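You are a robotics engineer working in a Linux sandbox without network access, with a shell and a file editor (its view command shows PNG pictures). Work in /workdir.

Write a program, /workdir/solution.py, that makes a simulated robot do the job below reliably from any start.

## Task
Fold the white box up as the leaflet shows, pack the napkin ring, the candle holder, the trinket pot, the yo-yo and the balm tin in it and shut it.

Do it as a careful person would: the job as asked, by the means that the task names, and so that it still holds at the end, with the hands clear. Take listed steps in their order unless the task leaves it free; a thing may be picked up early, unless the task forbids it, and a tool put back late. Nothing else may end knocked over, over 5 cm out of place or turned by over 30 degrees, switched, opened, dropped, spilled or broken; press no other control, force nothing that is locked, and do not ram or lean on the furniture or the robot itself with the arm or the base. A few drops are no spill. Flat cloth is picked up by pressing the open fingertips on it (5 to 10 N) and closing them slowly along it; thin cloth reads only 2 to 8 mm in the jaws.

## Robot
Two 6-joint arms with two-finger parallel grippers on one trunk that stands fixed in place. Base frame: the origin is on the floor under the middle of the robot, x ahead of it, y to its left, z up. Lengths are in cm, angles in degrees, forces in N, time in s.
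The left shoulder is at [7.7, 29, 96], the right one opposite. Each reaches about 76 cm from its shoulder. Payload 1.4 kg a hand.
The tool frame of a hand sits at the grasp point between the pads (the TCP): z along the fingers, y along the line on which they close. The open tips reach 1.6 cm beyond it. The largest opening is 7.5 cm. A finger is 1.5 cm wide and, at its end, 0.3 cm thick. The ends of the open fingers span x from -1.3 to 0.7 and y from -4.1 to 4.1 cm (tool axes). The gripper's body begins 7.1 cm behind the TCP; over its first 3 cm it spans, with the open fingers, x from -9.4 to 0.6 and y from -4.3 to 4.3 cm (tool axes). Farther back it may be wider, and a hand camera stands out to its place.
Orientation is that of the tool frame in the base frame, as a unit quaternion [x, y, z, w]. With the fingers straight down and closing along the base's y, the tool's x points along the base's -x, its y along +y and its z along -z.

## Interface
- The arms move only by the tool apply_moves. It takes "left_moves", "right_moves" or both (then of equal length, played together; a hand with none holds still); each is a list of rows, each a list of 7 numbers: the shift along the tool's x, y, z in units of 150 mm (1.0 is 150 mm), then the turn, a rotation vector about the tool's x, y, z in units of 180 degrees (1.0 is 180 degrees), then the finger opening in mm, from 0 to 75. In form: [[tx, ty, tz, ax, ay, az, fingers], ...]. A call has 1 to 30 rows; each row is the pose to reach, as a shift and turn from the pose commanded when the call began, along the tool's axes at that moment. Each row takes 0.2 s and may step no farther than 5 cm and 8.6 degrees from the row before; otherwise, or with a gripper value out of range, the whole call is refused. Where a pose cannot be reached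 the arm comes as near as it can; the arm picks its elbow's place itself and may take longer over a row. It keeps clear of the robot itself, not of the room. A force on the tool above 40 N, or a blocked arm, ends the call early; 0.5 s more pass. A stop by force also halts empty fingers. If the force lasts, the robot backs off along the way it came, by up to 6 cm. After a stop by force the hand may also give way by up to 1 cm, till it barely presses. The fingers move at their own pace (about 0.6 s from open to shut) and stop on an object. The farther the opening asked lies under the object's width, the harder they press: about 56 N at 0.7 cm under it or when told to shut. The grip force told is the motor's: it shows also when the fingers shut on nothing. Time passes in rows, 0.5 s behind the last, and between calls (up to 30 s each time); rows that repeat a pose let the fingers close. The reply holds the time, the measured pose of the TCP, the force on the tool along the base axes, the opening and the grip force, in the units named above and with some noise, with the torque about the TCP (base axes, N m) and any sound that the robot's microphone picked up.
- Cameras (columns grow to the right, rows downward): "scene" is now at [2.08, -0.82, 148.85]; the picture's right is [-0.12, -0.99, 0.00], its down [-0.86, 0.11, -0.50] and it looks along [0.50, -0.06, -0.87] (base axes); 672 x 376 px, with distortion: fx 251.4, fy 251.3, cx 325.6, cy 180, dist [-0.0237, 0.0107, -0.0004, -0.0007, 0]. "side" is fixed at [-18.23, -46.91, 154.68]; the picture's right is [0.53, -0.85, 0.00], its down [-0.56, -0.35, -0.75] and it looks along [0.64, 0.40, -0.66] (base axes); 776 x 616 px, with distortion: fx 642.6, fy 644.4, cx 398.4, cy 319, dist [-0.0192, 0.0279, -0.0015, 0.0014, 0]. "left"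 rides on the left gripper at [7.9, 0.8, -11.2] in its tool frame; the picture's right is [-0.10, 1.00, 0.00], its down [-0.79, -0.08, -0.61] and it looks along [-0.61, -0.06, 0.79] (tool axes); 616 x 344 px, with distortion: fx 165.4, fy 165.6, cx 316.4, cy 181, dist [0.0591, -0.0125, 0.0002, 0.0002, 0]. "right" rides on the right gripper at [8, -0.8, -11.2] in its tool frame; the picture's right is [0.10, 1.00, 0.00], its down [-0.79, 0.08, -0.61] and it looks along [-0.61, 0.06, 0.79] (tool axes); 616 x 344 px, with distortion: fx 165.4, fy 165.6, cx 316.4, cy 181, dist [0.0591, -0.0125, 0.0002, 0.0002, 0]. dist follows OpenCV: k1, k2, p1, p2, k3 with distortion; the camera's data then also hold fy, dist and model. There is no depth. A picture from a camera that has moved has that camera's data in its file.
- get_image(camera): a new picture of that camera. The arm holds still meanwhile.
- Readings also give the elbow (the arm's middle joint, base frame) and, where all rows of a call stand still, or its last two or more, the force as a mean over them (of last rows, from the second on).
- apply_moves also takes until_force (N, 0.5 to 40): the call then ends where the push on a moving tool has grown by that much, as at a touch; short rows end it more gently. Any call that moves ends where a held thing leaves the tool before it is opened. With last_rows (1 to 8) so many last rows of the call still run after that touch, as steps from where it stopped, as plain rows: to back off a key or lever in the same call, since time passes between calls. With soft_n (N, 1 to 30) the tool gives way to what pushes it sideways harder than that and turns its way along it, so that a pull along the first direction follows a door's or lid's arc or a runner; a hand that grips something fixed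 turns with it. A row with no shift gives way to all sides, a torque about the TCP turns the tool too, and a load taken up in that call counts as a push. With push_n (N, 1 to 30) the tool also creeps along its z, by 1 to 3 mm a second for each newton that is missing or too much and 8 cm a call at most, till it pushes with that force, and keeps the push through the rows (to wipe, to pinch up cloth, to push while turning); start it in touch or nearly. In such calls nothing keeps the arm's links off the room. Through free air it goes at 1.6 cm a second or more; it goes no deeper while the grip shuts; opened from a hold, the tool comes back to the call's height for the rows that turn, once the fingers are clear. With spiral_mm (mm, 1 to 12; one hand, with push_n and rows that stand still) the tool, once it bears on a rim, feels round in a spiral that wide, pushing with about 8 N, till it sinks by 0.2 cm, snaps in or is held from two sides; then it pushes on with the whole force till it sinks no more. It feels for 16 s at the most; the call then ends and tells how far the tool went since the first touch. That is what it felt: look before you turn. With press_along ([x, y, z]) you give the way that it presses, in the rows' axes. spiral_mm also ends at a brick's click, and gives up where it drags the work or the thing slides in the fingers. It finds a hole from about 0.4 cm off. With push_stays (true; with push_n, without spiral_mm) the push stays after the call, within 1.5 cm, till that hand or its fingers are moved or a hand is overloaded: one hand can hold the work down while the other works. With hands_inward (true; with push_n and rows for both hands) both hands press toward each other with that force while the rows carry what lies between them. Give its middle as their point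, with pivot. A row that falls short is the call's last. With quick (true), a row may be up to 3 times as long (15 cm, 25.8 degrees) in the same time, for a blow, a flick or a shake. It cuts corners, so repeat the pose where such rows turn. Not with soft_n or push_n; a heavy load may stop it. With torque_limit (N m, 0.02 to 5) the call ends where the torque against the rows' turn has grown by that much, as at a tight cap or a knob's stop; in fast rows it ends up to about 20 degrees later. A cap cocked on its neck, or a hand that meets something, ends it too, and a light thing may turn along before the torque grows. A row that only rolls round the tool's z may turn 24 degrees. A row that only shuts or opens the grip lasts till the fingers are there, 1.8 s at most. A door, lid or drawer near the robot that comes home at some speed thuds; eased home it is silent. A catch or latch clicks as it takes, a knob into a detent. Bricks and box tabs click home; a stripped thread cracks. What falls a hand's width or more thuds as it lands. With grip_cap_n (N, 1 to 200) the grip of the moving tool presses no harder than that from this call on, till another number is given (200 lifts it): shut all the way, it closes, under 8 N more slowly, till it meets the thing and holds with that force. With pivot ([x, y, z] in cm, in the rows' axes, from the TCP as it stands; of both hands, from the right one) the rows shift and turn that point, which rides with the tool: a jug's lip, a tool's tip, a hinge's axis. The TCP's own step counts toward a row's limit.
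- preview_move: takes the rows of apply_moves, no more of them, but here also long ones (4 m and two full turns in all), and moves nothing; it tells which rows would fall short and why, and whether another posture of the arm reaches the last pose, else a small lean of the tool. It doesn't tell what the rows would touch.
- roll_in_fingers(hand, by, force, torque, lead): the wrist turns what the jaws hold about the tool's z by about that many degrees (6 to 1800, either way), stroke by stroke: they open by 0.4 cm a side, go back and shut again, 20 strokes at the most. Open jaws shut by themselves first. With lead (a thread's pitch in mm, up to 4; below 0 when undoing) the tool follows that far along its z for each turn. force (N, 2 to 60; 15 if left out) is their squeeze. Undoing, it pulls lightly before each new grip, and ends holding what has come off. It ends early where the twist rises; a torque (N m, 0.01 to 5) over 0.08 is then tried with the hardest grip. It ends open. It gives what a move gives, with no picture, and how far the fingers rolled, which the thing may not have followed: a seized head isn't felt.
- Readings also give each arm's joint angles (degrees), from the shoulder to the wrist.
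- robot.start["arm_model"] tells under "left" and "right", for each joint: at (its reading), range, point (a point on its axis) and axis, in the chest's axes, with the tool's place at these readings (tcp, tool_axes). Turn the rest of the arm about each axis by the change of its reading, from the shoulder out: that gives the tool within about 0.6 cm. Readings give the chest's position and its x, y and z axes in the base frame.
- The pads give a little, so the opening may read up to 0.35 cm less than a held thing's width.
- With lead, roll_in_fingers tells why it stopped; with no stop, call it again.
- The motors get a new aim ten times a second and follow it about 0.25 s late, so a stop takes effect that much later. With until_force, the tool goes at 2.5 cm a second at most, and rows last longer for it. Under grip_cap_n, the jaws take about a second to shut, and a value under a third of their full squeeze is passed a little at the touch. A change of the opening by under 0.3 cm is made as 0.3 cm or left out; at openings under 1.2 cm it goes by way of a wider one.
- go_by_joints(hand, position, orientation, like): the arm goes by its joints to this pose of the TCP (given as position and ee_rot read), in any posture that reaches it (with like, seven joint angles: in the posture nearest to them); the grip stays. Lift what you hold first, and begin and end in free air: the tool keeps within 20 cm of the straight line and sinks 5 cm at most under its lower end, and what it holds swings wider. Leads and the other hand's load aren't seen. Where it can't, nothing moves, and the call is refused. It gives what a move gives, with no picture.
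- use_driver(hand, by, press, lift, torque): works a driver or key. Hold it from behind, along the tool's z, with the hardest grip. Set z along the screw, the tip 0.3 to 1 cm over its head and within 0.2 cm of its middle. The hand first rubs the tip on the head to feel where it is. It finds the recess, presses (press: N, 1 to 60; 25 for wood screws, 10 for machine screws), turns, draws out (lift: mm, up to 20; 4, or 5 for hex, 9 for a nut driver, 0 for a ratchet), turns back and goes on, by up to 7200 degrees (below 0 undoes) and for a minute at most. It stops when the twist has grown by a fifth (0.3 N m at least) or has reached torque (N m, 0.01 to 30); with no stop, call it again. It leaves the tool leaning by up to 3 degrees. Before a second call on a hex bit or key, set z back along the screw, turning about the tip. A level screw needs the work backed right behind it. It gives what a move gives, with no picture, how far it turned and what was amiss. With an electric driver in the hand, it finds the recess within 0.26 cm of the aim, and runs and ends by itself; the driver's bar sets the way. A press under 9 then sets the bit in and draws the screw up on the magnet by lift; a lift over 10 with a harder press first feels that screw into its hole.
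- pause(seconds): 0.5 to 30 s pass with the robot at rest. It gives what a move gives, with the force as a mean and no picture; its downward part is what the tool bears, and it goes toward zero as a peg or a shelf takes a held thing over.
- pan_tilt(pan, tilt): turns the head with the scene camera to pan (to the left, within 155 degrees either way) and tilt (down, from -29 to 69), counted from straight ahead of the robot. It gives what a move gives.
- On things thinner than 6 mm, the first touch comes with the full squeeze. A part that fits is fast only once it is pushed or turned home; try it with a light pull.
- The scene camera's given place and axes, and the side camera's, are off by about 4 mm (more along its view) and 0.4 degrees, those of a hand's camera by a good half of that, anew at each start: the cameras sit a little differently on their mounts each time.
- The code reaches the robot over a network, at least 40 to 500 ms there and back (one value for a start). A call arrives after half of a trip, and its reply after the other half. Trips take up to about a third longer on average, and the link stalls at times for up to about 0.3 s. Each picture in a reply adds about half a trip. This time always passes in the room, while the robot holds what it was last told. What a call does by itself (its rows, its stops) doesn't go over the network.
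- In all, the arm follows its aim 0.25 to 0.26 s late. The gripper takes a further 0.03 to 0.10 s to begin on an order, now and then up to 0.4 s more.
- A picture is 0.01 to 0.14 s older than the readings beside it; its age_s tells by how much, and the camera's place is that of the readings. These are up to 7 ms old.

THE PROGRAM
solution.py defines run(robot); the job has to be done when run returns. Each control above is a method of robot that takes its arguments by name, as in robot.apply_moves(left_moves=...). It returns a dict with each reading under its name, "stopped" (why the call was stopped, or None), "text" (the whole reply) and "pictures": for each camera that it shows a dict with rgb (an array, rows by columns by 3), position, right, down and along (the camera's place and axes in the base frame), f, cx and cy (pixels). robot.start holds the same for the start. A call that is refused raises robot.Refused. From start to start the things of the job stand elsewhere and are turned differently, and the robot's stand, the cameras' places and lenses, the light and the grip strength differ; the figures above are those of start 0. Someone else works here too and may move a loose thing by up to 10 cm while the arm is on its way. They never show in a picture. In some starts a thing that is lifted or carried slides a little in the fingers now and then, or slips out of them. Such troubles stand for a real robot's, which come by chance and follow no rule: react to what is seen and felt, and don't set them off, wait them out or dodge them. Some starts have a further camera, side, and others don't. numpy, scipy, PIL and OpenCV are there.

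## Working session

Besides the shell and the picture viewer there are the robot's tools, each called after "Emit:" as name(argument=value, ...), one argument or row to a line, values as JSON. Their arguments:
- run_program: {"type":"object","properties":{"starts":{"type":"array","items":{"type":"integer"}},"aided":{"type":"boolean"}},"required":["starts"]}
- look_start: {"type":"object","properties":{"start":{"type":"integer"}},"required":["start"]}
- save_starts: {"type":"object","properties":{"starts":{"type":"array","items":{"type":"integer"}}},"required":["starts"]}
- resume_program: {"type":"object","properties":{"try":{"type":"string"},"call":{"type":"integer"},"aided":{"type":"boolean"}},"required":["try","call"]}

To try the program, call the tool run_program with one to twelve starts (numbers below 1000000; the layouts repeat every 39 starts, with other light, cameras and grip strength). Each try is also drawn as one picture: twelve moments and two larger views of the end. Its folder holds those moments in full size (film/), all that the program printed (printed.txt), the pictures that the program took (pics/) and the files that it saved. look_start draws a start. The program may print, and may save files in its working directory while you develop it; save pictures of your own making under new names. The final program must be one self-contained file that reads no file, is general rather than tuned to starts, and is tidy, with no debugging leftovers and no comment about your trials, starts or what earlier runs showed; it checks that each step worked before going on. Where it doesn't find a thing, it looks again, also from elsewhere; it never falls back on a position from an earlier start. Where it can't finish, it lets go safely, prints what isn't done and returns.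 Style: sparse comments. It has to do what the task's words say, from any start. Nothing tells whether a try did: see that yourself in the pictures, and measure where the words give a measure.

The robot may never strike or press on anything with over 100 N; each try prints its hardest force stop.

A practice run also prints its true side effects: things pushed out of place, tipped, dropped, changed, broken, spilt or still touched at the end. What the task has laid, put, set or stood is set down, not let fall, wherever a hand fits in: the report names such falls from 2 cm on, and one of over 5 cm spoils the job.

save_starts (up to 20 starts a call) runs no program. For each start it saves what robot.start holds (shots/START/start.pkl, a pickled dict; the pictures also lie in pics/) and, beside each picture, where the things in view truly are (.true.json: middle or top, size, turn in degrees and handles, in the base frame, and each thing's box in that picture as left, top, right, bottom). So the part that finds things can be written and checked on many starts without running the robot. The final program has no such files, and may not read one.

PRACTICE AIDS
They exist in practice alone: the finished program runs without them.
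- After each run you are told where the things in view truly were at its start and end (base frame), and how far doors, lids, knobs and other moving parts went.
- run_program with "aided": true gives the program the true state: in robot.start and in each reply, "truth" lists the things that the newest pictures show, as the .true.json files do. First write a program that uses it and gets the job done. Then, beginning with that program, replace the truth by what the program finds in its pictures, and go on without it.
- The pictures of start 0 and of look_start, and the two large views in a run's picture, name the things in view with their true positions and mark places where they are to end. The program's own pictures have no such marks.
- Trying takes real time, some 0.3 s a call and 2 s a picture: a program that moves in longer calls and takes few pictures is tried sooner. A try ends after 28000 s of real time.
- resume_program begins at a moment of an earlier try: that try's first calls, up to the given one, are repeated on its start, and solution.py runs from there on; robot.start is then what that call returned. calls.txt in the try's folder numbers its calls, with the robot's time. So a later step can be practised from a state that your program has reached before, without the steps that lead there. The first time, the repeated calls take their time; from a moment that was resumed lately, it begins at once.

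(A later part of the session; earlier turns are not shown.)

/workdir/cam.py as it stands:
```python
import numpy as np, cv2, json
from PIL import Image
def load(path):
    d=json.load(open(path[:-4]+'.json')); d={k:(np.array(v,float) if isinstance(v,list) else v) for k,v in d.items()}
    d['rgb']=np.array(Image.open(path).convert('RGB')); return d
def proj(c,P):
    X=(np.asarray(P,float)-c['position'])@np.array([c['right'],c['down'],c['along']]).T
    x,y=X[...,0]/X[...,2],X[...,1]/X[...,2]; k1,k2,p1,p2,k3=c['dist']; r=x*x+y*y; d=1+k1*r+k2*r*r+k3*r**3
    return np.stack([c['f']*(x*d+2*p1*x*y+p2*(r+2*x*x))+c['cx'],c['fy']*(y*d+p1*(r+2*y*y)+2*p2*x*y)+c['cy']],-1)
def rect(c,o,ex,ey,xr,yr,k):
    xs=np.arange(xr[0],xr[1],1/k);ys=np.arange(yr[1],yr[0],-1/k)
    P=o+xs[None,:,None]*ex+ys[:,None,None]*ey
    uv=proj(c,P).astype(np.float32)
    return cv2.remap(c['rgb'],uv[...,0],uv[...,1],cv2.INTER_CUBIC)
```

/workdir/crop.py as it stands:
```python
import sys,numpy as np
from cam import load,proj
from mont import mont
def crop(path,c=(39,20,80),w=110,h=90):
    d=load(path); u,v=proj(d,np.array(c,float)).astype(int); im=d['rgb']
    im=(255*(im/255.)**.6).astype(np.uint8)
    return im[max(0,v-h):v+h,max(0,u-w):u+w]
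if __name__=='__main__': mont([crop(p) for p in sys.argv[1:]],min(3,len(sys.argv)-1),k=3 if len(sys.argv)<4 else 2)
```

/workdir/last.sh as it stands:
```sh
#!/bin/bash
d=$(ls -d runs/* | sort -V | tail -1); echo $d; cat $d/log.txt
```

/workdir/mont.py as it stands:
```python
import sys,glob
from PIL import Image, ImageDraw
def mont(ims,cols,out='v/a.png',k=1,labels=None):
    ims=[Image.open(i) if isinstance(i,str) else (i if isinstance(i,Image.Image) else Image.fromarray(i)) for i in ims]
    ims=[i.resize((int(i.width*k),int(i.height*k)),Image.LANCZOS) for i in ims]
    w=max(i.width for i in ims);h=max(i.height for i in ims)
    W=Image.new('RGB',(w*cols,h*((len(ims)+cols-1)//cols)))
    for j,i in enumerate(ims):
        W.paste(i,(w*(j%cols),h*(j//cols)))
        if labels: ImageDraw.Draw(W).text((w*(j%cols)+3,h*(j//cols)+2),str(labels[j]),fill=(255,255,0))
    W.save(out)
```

```bash
cd /workdir && ./last.sh | sed -n '/== front/,$p' | sed 's/sideL=.*//'; python3 crop.py $(ls runs/028_start28/pics/*side.png | tail -6)
```

```text
== front #115
    #118 (20, 35) [38.3, 19.4, 74.1] 7.0 tilt 0 front=15 rim=8 inner=33 
 249.3  right aim [  1.65 -15.7    5.2 ] err [-0.   -0.38 -0.48] dq [ 0.06  0.4  -0.14  0.65  1.05 -0.41] F [0.4, -2.2, -4.3] w 0.0 40.0
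    #119 (50, 45) [38.3, 19.4, 74.1] 7.0 tilt 0 front=40 rim=14 inner=47 
 251.5  right aim [  1.5  -12.22   7.66] err [-0.18 -0.52 -0.54] dq [ 0.11  0.28 -0.36  1.79  1.07 -0.64] F [-5.5, -6.3, 2.8] w 1.98 0.1
    #120 (80, 50) [38.3, 19.4, 74.1] 7.0 tilt 0 front=86 rim=9 inner=39 
 253.7  right aim [ 1.06 -8.61  7.14] err [ 0.01  0.06 -0.25] dq [ 0.13  0.48 -0.47  0.32  0.22 -0.22] F [-5.1, -4.7, 3.3] w 5.06 0.7
    #121 (90, 85) [38.3, 19.4, 74.1] 7.0 tilt 0 front=90 rim=38 inner=52 
 255.9  right aim [ 0.81 -6.58  4.29] err [ 0.14  0.19 -0.09] dq [ 0.11  0.35 -0.04 -0.86  0.27  0.08] F [-3.8, -4.8, 4.2] w 6.51 0.1
    #122 (90, 110) [38.3, 19.4, 74.1] 7.0 tilt 0 front=90 rim=49 inner=57 
 258.0  right aim [ 0.76 -6.18  3.46] err [0.38 0.41 0.18] dq [ 0.04  0.26 -0.34 -1.04  0.24  0.28] F [-3.8, -5.9, 4.7] w 5.17 1.3
    #124 (90, 135) [38.3, 19.4, 74.1] 7.0 tilt 0 front=90 rim=62 inner=72 
 260.5  right aim [ 0.78 -6.33  2.66] err [0.43 0.17 0.1 ] dq [ 0.12  0.26 -0.51 -0.4   1.07 -0.11] F [-0.4, -3.8, 6.3] w 3.67 1.2
  !! {} stopped in row 6 (right hand): the held thing left the tool; the commanded pose is now the measured one
    #126 (90, 160) [38.3, 19.4, 74.1] 7.0 tilt 0 front=89 rim=70 inner=93 
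 263.3  right aim [ 1.42 -6.94  2.  ] err [0. 0. 0.] dq [0. 0. 0. 0. 0. 0.] F [3.2, 5.7, 2.1] w 2.11 1.8
  !! {} stopped in row 6 (right hand): the held thing left the tool; the commanded pose is now the measured one
    #128 (90, 178) [38.3, 19.4, 74.1] 6.0 tilt 0 front=90 rim=70 inner=107 
 265.9  right aim [ 1.4  -7.39  1.9 ] err [0. 0. 0.] dq [0. 0. 0. 0. 0. 0.] F [-0.4, -0.1, -0.1] w 1.14 3.2
    #130 shut [38.3, 19.4, 74.2] 6.0 tilt 1 front=90 rim=69 inner=111 
 268.5  right aim [ 1.4  -7.39  1.9 ] err [ 0.06 -0.09  0.13] dq [-0.06  0.17 -0.7   0.86  0.09 -0.14] F [-4.8, -7.9, -0.5] w 0.86 33.8
    #133 open [38.4, 18.9, 74.2] 6.0 tilt 0 front=52 rim=39 inner=63 
```

```bash
cd /workdir && ls && wc -l *.py
```

```text
an1.py
an10.py
an2.py
an3.py
an4.py
an5.py
an6.py
an7.py
an8.py
an9.py
arm.py
bot.py
bound.pkl
box.py
cal.pkl
cals.py
cam.py
col.py
crop.py
dry.py
e1.py
e10.py
e11.py
e12.py
e13.py
e2.py
e20.py
e21.py
e22.py
e23.py
e3.py
e4.py
e5.py
e6.py
e7.py
e8.py
e9.py
flatfit.py
harness.py
kin.py
last.sh
lay.py
lib0.py
mk.sh
model.py
mont.py
pics
prim.py
runs
shots
solution.py
start0
tp.py
tr.py
v
   20 an1.py
   16 an10.py
   29 an2.py
   29 an3.py
   13 an4.py
   18 an5.py
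   15 an6.py
   13 an7.py
   22 an8.py
   22 an9.py
   79 arm.py
   49 bot.py
   32 box.py
    1 cals.py
   14 cam.py
   50 col.py
    8 crop.py
   38 dry.py
   18 e1.py
   11 e10.py
   36 e11.py
    8 e12.py
   32 e13.py
   23 e2.py
   12 e20.py
   17 e21.py
   26 e22.py
   22 e23.py
   21 e3.py
   28 e4.py
   23 e5.py
   24 e6.py
   25 e7.py
   27 e8.py
   26 e9.py
   56 flatfit.py
   23 harness.py
   37 kin.py
   14 lay.py
   21 lib0.py
   27 model.py
   11 mont.py
   93 prim.py
  288 solution.py
    7 tp.py
    9 tr.py
 1433 total
```

```bash
cd /workdir && cat kin.py box.py arm.py
```

```text
import numpy as np
from scipy.spatial.transform import Rotation as Rot
SIDE={'left':1,'right':-1}
LIM=np.array([[-148,173],[-88,118],[2,175],[-88,88],[2,178],[-118,118.]])
def rot(axis,deg): 
    a=np.asarray(axis,float); return Rot.from_rotvec(a/np.linalg.norm(a)*np.radians(deg)).as_matrix()
def unit(v): v=np.asarray(v,float); return v/np.linalg.norm(v)
X,Y,Z=np.eye(3)
T0=np.array([[0,0,1.],[0,1,0],[-1,0,0]])
def fk(h,q,all=False):
    s=SIDE[h]; R=rot(Z,-s*q[0]); p=np.array([6,30.*s,96])+R@[2,0,0]; P=[p]
    R=R@rot(Y,q[1]); p=p+R@[0,0,26.4];P.append(p)
    R=R@rot(Y,q[2]-90); p=p+R@[24.5,0,6];P.append(p)
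    R=R@rot(Y,q[3]); p=p+R@[7.4,0,0];P.append(p)
    R=R@rot(Z,s*(q[4]-90))@rot(X,-s*q[5]); p=p+R@[16.63,0,-4.4]
    return (p,R@T0,P) if all else (p,R@T0)
def ik(h,p,R):
    s=SIDE[h]; w=p-R@[4.4,0,16.63]-[6,30*s,96]
    a=np.arctan2(w[1],w[0]); M=rot(Z,-np.degrees(a))@R@T0.T
    q5=np.degrees(np.arcsin(np.clip(M[1,0],-1,1))); pit=np.arctan2(-M[2,0],M[0,0]); q6=np.degrees(np.arctan2(-M[1,2],M[1,1]))
    r=np.hypot(w[0],w[1])-2-7.4*np.cos(pit); z=w[2]+7.4*np.sin(pit); d=np.hypot(r,z); L=np.hypot(24.5,6)
    c=(26.4**2+d*d-L*L)/(2*26.4*d)
    if abs(c)>1: return None
    q2=np.arctan2(r,z)-np.arccos(c)
    f=np.arctan2(26.4*np.cos(q2)-z,r-26.4*np.sin(q2))+np.arctan2(6,24.5)
    return np.array([-s*np.degrees(a),np.degrees(q2),np.degrees(f-q2)+90,np.degrees(pit-f),90+s*q5,-s*q6])
def margin(h,p,R):
    q=ik(h,np.asarray(p,float),R)
    return -99 if q is None else min((q-LIM[:,0]).min(),(LIM[:,1]-q).min())
def frame(z,y):
    z=unit(z); y=unit(np.asarray(y,float)-z*np.dot(y,z)); return np.c_[np.cross(y,z),y,z]
def down(yaw=0.): return rot(Z,yaw)@np.diag([-1.,1,-1])
def jacobian(h,q):
    p,R=fk(h,q); J=[]
    for d in np.eye(6)*.01:
        a,A=fk(h,q+d); J.append(np.r_[(a-p)/100,Rot.from_matrix(A@R.T).as_rotvec()]/np.radians(.01))
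    return np.array(J).T
CARD=.3
def whole(half): return half+[(-x,y) for x,y in half[::-1]]
def build_panels():
    P={'floor':(None,(0,0),X,whole([(7.65,-7.9),(7.65,7.9)])),
       'front':('floor',(0,-7.9),-X,whole([(7.75,-13.02),(7.75,-7.9)])),
       'rim':('front',(0,-13.02),-X,whole([(7.4,-13.69),(7.4,-13.02)])),
       'inner':('rim',(0,-13.69),-X,whole([(2.4,-18.75),(2.6,-19.03),(5.75,-19.03),(5.95,-18.75),(7.15,-18.75),(7.4,-13.69)])),
       'back':('floor',(0,7.9),X,whole([(7.65,7.9),(7.65,13.02)])),
       'lid':('back',(0,13.02),X,whole([(7.2,13.02),(7.2,27.8)])),
       'flap':('lid',(0,27.8),X,whole([(6.85,27.8),(5.6,32.05)]))}
    for s,n in((-1,'L'),(1,'R')):
        m=lambda pts:[(s*x,y) for x,y in pts][::s]
        P['side'+n]=('floor',(s*7.65,0),-s*Y,m([(7.65,-7.57),(12.77,-7.57),(12.77,7.57),(7.65,7.57)]))
        P['fear'+n]=('side'+n,(0,-7.57),-X,m([(7.95,-13.65),(11.6,-13.65),(12.6,-11.7),(12.6,-7.57),(7.95,-7.57)]))
        P['bear'+n]=('side'+n,(0,7.57),X,m([(7.95,7.57),(12.6,7.57),(12.6,11.5),(11.6,13.45),(7.95,13.45)]))
        P['wing'+n]=('lid',(s*7.2,0),-s*Y,m([(7.2,13.7),(8.3,14.1),(9.6,15.1),(10.7,16.6),(11.5,18.2),(11.5,25.5),(7.2,27.2)]))
    return P
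PANELS=build_panels()
TRUE={'front':'front wall','rim':'wall top','inner':'inner wall','back':'back wall','lid':'lid','flap':'lid flap','sideL':'left side','sideR':'right side','fearL':'left front ear','fearR':'right front ear','bearL':'left back ear','bearR':'right back ear','wingL':'left lid wing','wingR':'right lid wing'}
class Box:
    def __init__(s,c,yaw): s.c=np.array([c[0],c[1],74.]); s.yaw=yaw; s.a={n:0. for n in PANELS}
    @property
    def B(s): return rot(Z,s.yaw)
    def at(s,x,y,z=0.): return s.c+s.B@[x,y,z]
    def frames(s,**a):
        a={**s.a,**a}; F={}
        for n,(par,p,ax,_) in PANELS.items():
            if par is None: F[n]=(s.B,s.c+Z*CARD/2); continue
            R,t=F[par]; A=rot(ax,a[n]); p=np.array([*p,0.]); F[n]=(R@A,t+R@(p-A@p))
        return F
    def on(s,n,x,y,z=0.,**a):
        R,t=s.frames(**a)[n]; return t+R@[x,y,z]
import pickle, time, builtins
np.set_printoptions(precision=2,suppress=True,linewidth=170)
LOG=open('log.txt','w')
def log(*a): builtins.print(*a,file=LOG,flush=True)
TIP=np.array([0,0,1.6])
LAG=np.array([.05,.22,.22,.5,.4,.4])
STIFF=np.array([350,350,350,35,20,20.])
def between(a,b,t):
    return a[0]+(b[0]-a[0])*t, a[1]@Rot.from_rotvec(Rot.from_matrix(a[1].T@b[1]).as_rotvec()*t).as_matrix()
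def angle(A,B): return np.degrees(Rot.from_matrix(A.T@B).magnitude())
class Arm:
    def __init__(s,bot,h,cal):
        s.bot=bot; s.h=h; s.off=np.array(cal[:6]); s.shift=np.array(cal[6:9]); s.cmd=s.read(); s.lead=np.zeros(6); s.trim=np.zeros(6)
        s.g=min(75.,10*bot.last[h+'_width']); s.aim=s.pose(); s.q=s.joints(*s.aim); s.F=np.zeros(3); s.at=TIP
    def read(s): return ik(s.h,np.array(s.bot.last[s.h+'_position']),Rot.from_quat(s.bot.last[s.h+'_ee_rot']).as_matrix())
    def pose(s,q=None):
        p,R=fk(s.h,(s.read() if q is None else q)+s.off); return p+R@TIP+s.shift,R
    def joints(s,p,R):
        q=ik(s.h,p-R@TIP-s.shift,R)
        if q is None or min((q-s.off-LIM[:,0]).min(),(LIM[:,1]-q+s.off).min())<0: log('UNREACHABLE',s.h,p,q); s.bot.save(); raise RuntimeError('unreachable')
        return q-s.off
    def plan(s,way,step=3.,turn=7.,hold=0,F=None,g=None):
        poses=[]; a=s.aim; G=[]
        if g is not None: s.g=g
        for b in way:
            if len(b)>2: s.g=b[2]
            b=(np.array(b[0],float),b[1])
            n=int(max(1,np.ceil(np.linalg.norm(b[0]-a[0])/step),np.ceil(angle(a[1],b[1])/turn)))
            poses+=[between(a,b,k/n) for k in range(1,n+1)]; a=b; G+=[s.g]*n
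        poses+=[a]*hold; G+=[s.g]*hold; s.aim=a; rows=[]; F0=s.F; s.F=F0 if F is None else np.array(F,float)
        for k,p in enumerate(poses):
            q=s.joints(*p); s.lead=np.clip(s.lead+(q-s.q)*3,-LAG,LAG); s.q=q
            f=F0+(s.F-F0)*min(1,(k+1)/max(1,len(poses)-hold/2))
            rows.append(np.r_[q+s.lead+s.trim+(np.degrees(jacobian(s.h,q).T@np.r_[f,np.cross(p[1]@s.at/100,f)]/STIFF) if f.any() else 0),G[k],q])
        return rows
    def path(s,way,step=3.,turn=7.,hold=0,F=None,g=None,**kw): return s.bot.play({s:s.plan(way,step,turn,hold,F,g)},**kw)
    def correct(s,k=.7): s.trim=s.trim+k*np.clip(s.q-s.read(),-3,3)
    def go(s,p=None,R=None,**kw): return s.path([(s.aim[0] if p is None else p,s.aim[1] if R is None else R)],**kw)
    def show(s,tag='',o=0):
        p,R=s.pose(); c,C=s.aim
        log(f"{s.bot.last['time_s']:6.1f} {tag} {s.h} aim",c-o,'err',p-c,'dq',s.read()-s.q,'F',s.bot.last[s.h+'_wrist_force'],'w',s.bot.last[s.h+'_width'],s.bot.last[s.h+'_finger_force'])
class Bot:
    def __init__(s,robot,cal):
        s.r=robot; s.last=robot.start; s.rec=[]; s.T={}; s.note(robot.start); s.n=0; s.tag=''; s.touch=(); globals()['BOT']=s; t=s.T['white box']; s.box=Box(t['centre'],t['yaw'])
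        s.L,s.R=Arm(s,'left',cal['left']),Arm(s,'right',cal['right'])
    def note(s,r):
        for t in r.get('truth',[]): s.T[t['name'].replace('white box ','')]=t
    def pic(s,c,tag=''):
        r=s.r.get_image(camera=c); s.note(r); p=r['pictures'][c]; s.n+=1
        s.rec.append(dict(tag=tag,cam=c,pic=p,read={k:v for k,v in s.last.items() if k not in('pictures','text','truth')},truth=r.get('truth')))
        return p
    def save(s): pickle.dump(s.rec,open('log.pkl','wb'))
    def play(s,plans,**kw):
        n=max(map(len,plans.values()))
        plans={a:r+r[-1:]*(n-len(r)) for a,r in plans.items()}
        for i in range(0,n,30):
            arg={}; s.chunk={a.h:qs[i:i+30] for a,qs in plans.items()}
            for a,qs in plans.items():
                p0,R0=fk(a.h,a.cmd); P=[fk(a.h,q[:6]) for q in qs[i:i+30]]; a.cmd=qs[i:i+30][-1][:6]
                arg[a.h+'_moves']=np.array([[*(R0.T@(p-p0)/15),*(Rot.from_matrix(R0.T@R).as_rotvec()/np.pi),q[6]] for (p,R),q in zip(P,qs[i:])]).tolist()
            s.last=s.r.apply_moves(**arg,**kw); s.note(s.last); s.n+=1
            for a in plans: s.rec.append(dict(tag='move',cam=None,h=a.h,cmd=a.cmd,read={k:v for k,v in s.last.items() if k not in('pictures','text','truth')}))
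            odd={k:v for k,v in s.last.items() if not k.startswith(('left_','right_','chest','head','time','text','truth','pictures','stop','arm_model')) and 'allow a turn' not in k and v}
            if odd or s.last['stopped']: log('  !!',odd,s.last['stopped'])
            if any('out of reach' in k for k in odd): s.save(); raise RuntimeError('short')
            if s.last['stopped']:
                for a in (s.L,s.R): a.cmd=a.read()
                for a in plans: a.q=a.read(); a.aim=a.pose()
                break
        return s.last
    def wait(s,t): s.last=s.r.pause(seconds=t); s.note(s.last); s.n+=1
    def step(s,tag,*touch): s.tag=tag; s.touch=touch; log('==',tag,f'#{s.n}')
    def sync(s,tag='',cam=None,say=True,**dry):
        if cam: s.pic(cam,tag)
        if 'DRY' in globals(): s.box.a.update(dry); return
        t=s.T['white box']; s.box.c[:2]=t['centre'][:2]; s.box.yaw=t['yaw']
        for n,k in TRUE.items(): s.box.a[n]=s.T.get(k,{}).get('now',0)
        if say: log('   ',f'#{s.n}',tag,t['centre'],t['yaw'],'tilt',t['tilt'],' '.join(f'{k}={v:.0f}' for k,v in s.box.a.items() if abs(v)>.5))
    def now(s,n): return s.T.get(TRUE[n],{}).get('now',0)
```

```bash
cd /workdir && cat prim.py e23.py mk.sh last.sh crop.py
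```

```text
DRYRUN='DRY' in globals()
def lean(az,tilt,spin=0.):
    """fingers pointing toward azimuth az, tilt from vertical; camera on the low side for spin 0"""
    return rot(Z,az)@rot(Y,-tilt)@down(spin)
def drag(b,L,goal,yaw=0,at=(0,0),R0=None,g=70):
    b.step('drag'); bx=b.box; c=bx.at(*at); R0=bx.B@(down(0) if R0 is None else R0); L.at=TIP
    L.path([(c+Z*8,R0),(c+Z*1.2,R0)],g=g,hold=1); L.path([(c+Z*.3,R0)],step=.4); L.go(F=[0,0,-8],hold=3)
    for k in range(4):
        b.sync(say=False); D=rot(Z,yaw-bx.yaw); d=np.r_[goal,74]-bx.c
        if np.linalg.norm(d)<.4 and angle(D,np.eye(3))<1.5: break
        L.path([(np.r_[goal,74]+D@(L.aim[0]-bx.c),D@L.aim[1])],step=1,turn=3,hold=2)
        if DRYRUN: bx.c[:2]=goal; bx.yaw=yaw
    p,R=L.pose(); L.path([(p,R),(p+Z*8,R)],F=[0,0,0]); b.sync('dragged')
# panel: place along the crease, length, side of the jaws
FOLD={'sideL':((-7.65,0),5.12,-1),'sideR':((7.65,0),5.12,1),'inner':((0,-13.69),5.06,-1),'wingL':((-7.2,20.5),4.3,-1),'wingR':((7.2,20.5),4.3,1),'flap':((0,27.8),4.25,1)}
class Jaws:
    """inner finger stands on the parent panel, d inside the crease; the hand rolls about its tip"""
    def __init__(s,b,A,n,d,flip=None):
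        at,s.length,s.flip=FOLD[n]; s.flip=flip or s.flip; s.b,s.A,s.n=b,A,n
        s.out=b.box.B@np.cross(Z,PANELS[n][2]); s.ax=np.cross(s.out,Z); s.R0=frame(-Z,s.out*s.flip); s.crease=b.box.at(*at,.3); s.piv=s.crease-s.out*d
    def pose(s,th,w,dz=0):
        A=rot(s.ax,th); return s.piv+Z*dz+A@s.out*w/2,A@s.R0
    def land(s,w,P,seat=-2,up=7,**kw):
        A=s.A; A.at=TIP; A.path([s.pose(seat,w,up),s.pose(seat,w,1)],g=w*10,hold=2,**kw)
        A.trim=A.trim+.6*(A.q-A.read())*[1,1,1,0,0,0]
        A.path([s.pose(seat,w)],step=.4); A.at=TIP-s.flip*Y*w/2; A.go(F=[0,0,-P],hold=3)
    def line(s,t=''):
        b=s.b; h=s.A.h; w=b.last[h+'_width']; p,R=s.A.pose(); u=R[:,1]*s.flip; i=p-u*w/2; b.sync(say=False); cr=b.box.at(*FOLD[s.n][0])
        log(f"  {t} roll {np.degrees(np.arcsin(u[2])):.0f} > {b.now(s.n)} d {(cr-i)@s.out:.2f} zi {i[2]-74:.2f} w {w} N {b.last[h+'_finger_force']} F {b.last[h+'_wrist_force']}")
    def leave(s,th,up=7,w=7.5):
        A=s.A; A.go(g=w*10,F=[0,0,0],hold=3); A.at=TIP; A.path([s.pose(th*.7,w,2.5),s.pose(0,w,up)]); A.trim*=0
def pry(b,A,n,flip=None,d=.15,P=26,cap=12):
    b.step('pry '+n,n,'fear'+n[-1],'bear'+n[-1])
    for k in range(5):
        J=Jaws(b,A,n,d,flip); w=J.length+d; J.land(w+.9,P,-3.5,grip_cap_n=cap)
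        A.path([J.pose(-3.5,w)],g=0,hold=8); J.line('shut')
        if not DRYRUN: w=b.last[A.h+'_width']
        A.at=TIP-J.flip*Y*w/2
        for th in (15,30,44):
            A.path([J.pose(th,w)],turn=2.5,hold=1)
            if b.last[A.h+'_width']<J.length-1.2 and not DRYRUN: break
        J.leave(th); b.sync(f'pried {th}',A.h,**{n:22})
        if b.box.a[n]>11: return
def hold(b,A,p,R,g=0,P=25,via=()):
    b.step('hold'); A.at=TIP
    A.path([*via,(p+Z*9,R),(p+Z*1.2,R)],g=g,hold=1,grip_cap_n=200); A.path([(p+Z*.3,R)],step=.4); A.go(F=[0,0,-P],hold=3); A.show('holds',b.box.c)
def unhold(b,A,*way):
    b.step('unhold'); p,R=A.aim; A.go(F=[0,0,0],hold=1); A.path([(p+Z*8,R),*way])
def sweep(b,A,n,along,Rof,M=.8,r=4.1,top=168,calls=(50,72,95,125,150,165)):
    b.step('sweep '+n,n,'fear'+n[-1],'bear'+n[-1]); bx=b.box
    at,l,_=FOLD[n]; out=bx.B@np.cross(Z,PANELS[n][2]); cr=bx.at(*at,.15)+np.cross(Z,out)*along; t0=bx.a[n]
    def tip(t):
        c,s=np.cos(np.radians(t)),np.sin(np.radians(t))
        if t<=90: return cr+out*(l*c+np.interp(t,[20,60,90],[.1,.2,.45]))+Z*max(.4,l*s-np.interp(t,[30,90],[1.5,l-r]))
        return cr+out*(r*c+.45*s)+Z*(r*s-.15*c)
    def force(t):
        m=M*min(t-t0,.43*t+5.7); t=np.radians(t); return m/(l if t<1.6 else r)*(Z*np.cos(t)*(t>1.6)-out*np.sin(t))
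    p=tip(t0)+out*1.6; A.at=TIP
    A.path([(p+Z*8,Rof(t0)),(p+Z*.8,Rof(t0))],g=0,hold=2,grip_cap_n=200); A.trim=A.trim+.6*(A.q-A.read())*[1,1,1,0,0,0]
    A.path([(p,Rof(t0)),(tip(t0),Rof(t0))],step=.6); a=t0
    for e in calls:
        A.path([(tip(t),Rof(t)) for t in np.linspace(a,e,int((e-a)/6)+2)[1:]],F=force(e),hold=2); a=e; b.sync(say=False)
        d=A.pose()[0]-A.aim[0]; log(f"  {e} > {bx.a[n]} lag {d@out:.2f} dz {d[2]:.2f} F",b.last[A.h+'_wrist_force'])
        if e<80: A.correct()
        if e>100: A.trim*=.4
    A.path([(tip(t),Rof(t)) for t in np.arange(a-8,95,-8)]+[(tip(95)+out*.6+Z*4,Rof(95))],F=[0,0,0]); A.trim*=0; b.sync('swept',**{n:90,**({'fear'+n[-1]:-40,'bear'+n[-1]:-40} if 'side' in n else {})})
def ear(b,A,n,H,r=4.4,gap=1.6,lead=.7):
    b.step('ear '+n,n,'side'+n[-1]); bx=b.box; sx=1 if n[-1]=='R' else -1; sy=1 if n[0]=='b' else -1; A.at=TIP
    def pose(a,up=0):
        c,s=np.cos(np.radians(a)),np.sin(np.radians(a)); p=np.array([sx*7.65,sy*7.57])+r*np.array([-sx*s,sy*c])+np.array([sx*c*np.interp(a,[90,120],[1,.2]),sy*s*lead])
        w=np.clip(9.6-sx*p[0],0,7.5); u=H(a)[:,1]*np.sign(H(a)[0,1])*sx
        return bx.at(*p,np.interp(a,[-60,30,115,140],[1.1,1.1,3.3,3.5])+up)+u*w/2,H(a),w*10
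    def force(a): return -bx.B@[sx*np.cos(np.radians(a)),sy*np.sin(np.radians(a)),0]*np.interp(a,[0,140],[1,3])
    a=min(bx.a[n],0)-22; p=pose(a)[0]
    A.path([(bx.at(sx*8,sy*15,9),H(a),0),(p+bx.B@[0,sy*3,4],H(a),0),pose(a)],hold=1,grip_cap_n=200)
    for e in (40,100,140):
        A.path([pose(t) for t in np.linspace(a,e,int((e-a)/8)+2)[1:]],F=force(e),hold=1); a=e; b.sync(say=False); log(f"  {e} > {bx.a[n]} side {bx.a['side'+n[-1]]}",b.last[A.h+'_wrist_force'])
    p=lambda w,o=8.1,z=3.3:(bx.at(sx*(o-w/2),sy*(7.57-3.8),z),H(160),w*10)
    A.path([p(w) for w in (4,3.3,2.7,2.1,gap)],F=[0,0,0],hold=3); b.sync(say=False); log(f"  pinch > {bx.a[n]} side {bx.a['side'+n[-1]]}",b.last[A.h+'_wrist_force'],b.last[A.h+'_width'],b.last[A.h+'_finger_force'])
    A.path([p(2.5,7.8),p(3.5,7.6),p(4.5,7.5),p(5.5,7.5,3.8),p(6,7.5,4.5),p(6,7.5,5.5),p(6,7.5,7.5)]); b.sync('ear',**{n:88})
def front(b,A):
    b.step('front','front','rim','inner','fearL','fearR'); bx=b.box; A.at=TIP; A.trim*=0
    def tip(al,be,r):
        R,t=bx.frames(front=al,rim=be*.55,inner=be*.45)['inner']; return t+R@[0,-13.69-r,-.2]
    def H(t): return bx.B@rot(X,t)@lean(0,25)
    def pose(al,be,r,t,w): return tip(al,be,r)-H(t)[:,1]*(w/2+.25*np.clip((110-be)/40,0,1)),H(t),w*10
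    p=bx.at(0,-20.3,.6); A.path([(p+Z*7,H(30)),(p+Z*.7,H(30))],g=0,hold=2,grip_cap_n=200); A.correct(.6)
    A.path([(p,H(30)),(bx.at(0,-18.2,.6),H(30))],step=.7); a=np.array([0,20.,4.2,30,0])
    for e in ((20,35,3.8,30,0),(50,45,3.6,32,2),(80,50,3.6,35,5),(90,85,3.6,35,6.5),(90,110,3.6,25,5.2),(90,135,3.6,12,3.7),(90,160,3.6,3,2.2),(90,178,3.6,0,1.2)):
        A.path([pose(*v) for v in np.linspace(a,e,6)[1:]],hold=2); a=np.array(e); b.sync(str(e[:2])); A.show('',bx.c)
        if e[1]>100: b.pic('side')
    A.go(g=0,hold=6,grip_cap_n=20); b.sync('shut'); A.show('',bx.c); b.pic('side')
    A.go(g=35,hold=4); A.go(A.aim[0]+Z*6); b.sync('open',front=90,rim=90,inner=90); b.pic('side')
def sides(b):
    L,R=b.L,b.R; bx=b.box
    drag(b,L,(38.5,18))
    pry(b,L,'inner'); L.go(bx.at(0,0,9),down(-90))
    pry(b,L,'sideR'); pry(b,L,'sideL'); L.go(bx.at(-11,8,8),bx.B@lean(-85,30))
    hold(b,R,bx.at(4,-2),bx.B@lean(78,40),via=[(bx.at(3,-20,12),bx.B@lean(78,40))])
    sweep(b,L,'sideL',0,lambda t:bx.B@rot(Y,-np.interp(t,[30,60,110],[3,6,18]))@lean(-90,30))
    L.go(bx.at(-6,10,10)); L.go(bx.at(11,8,9),bx.B@lean(-90,30)); unhold(b,R)
    hold(b,R,bx.at(-3,-2),bx.B@lean(80,38))
    sweep(b,L,'sideR',0,lambda t:bx.B@rot(Y,np.interp(t,[30,80],[3,18]))@lean(-90,30))
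def ears(b):
    L,R=b.L,b.R; bx=b.box
    b.step('to ears'); L.go(bx.at(5,4,11)); L.go(bx.at(0,12,11),bx.B@lean(-75,44)); unhold(b,R)
    hold(b,R,bx.at(0,-5.5),bx.B@lean(85,35))
    ear(b,L,'bearL',lambda a:bx.B@lean(np.interp(a,[60,150],[-71,-82]),44)); ear(b,L,'bearR',lambda a:bx.B@lean(np.interp(a,[60,150],[-75,-88]),44))
    b.step('swap'); L.go(bx.at(0,8,11),bx.B@lean(-85,25)); unhold(b,R,(bx.at(0,-16,10),bx.B@lean(90,44)))
    hold(b,L,bx.at(0,3.7),bx.B@lean(-88,31))
    ear(b,R,'fearL',lambda a:bx.B@lean(90,44)); ear(b,R,'fearR',lambda a:bx.B@lean(np.interp(a,[60,150],[72,86]),44))
def run(robot):
    b=Bot(robot,CAL[28]); sides(b); ears(b); L,R=b.L,b.R; bx=b.box
    R.go(bx.at(0,-16,9),bx.B@lean(45,35)); front(b,R)
    b.pic('side'); b.save()
#!/bin/bash
# mk.sh exp.py [try call]
cat kin.py box.py arm.py cals.py prim.py $1 > solution.py
if [ -n "$2" ]; then echo "RESUME=('$2',$3)" >> solution.py; else echo "RESUME=None" >> solution.py; fi
cat harness.py >> solution.py
#!/bin/bash
d=$(ls -d runs/* | sort -V | tail -1); echo $d; cat $d/log.txt
import sys,numpy as np
from cam import load,proj
from mont import mont
def crop(path,c=(39,20,80),w=110,h=90):
    d=load(path); u,v=proj(d,np.array(c,float)).astype(int); im=d['rgb']
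    im=(255*(im/255.)**.6).astype(np.uint8)
    return im[max(0,v-h):v+h,max(0,u-w):u+w]
if __name__=='__main__': mont([crop(p) for p in sys.argv[1:]],min(3,len(sys.argv)-1),k=3 if len(sys.argv)<4 else 2)
```

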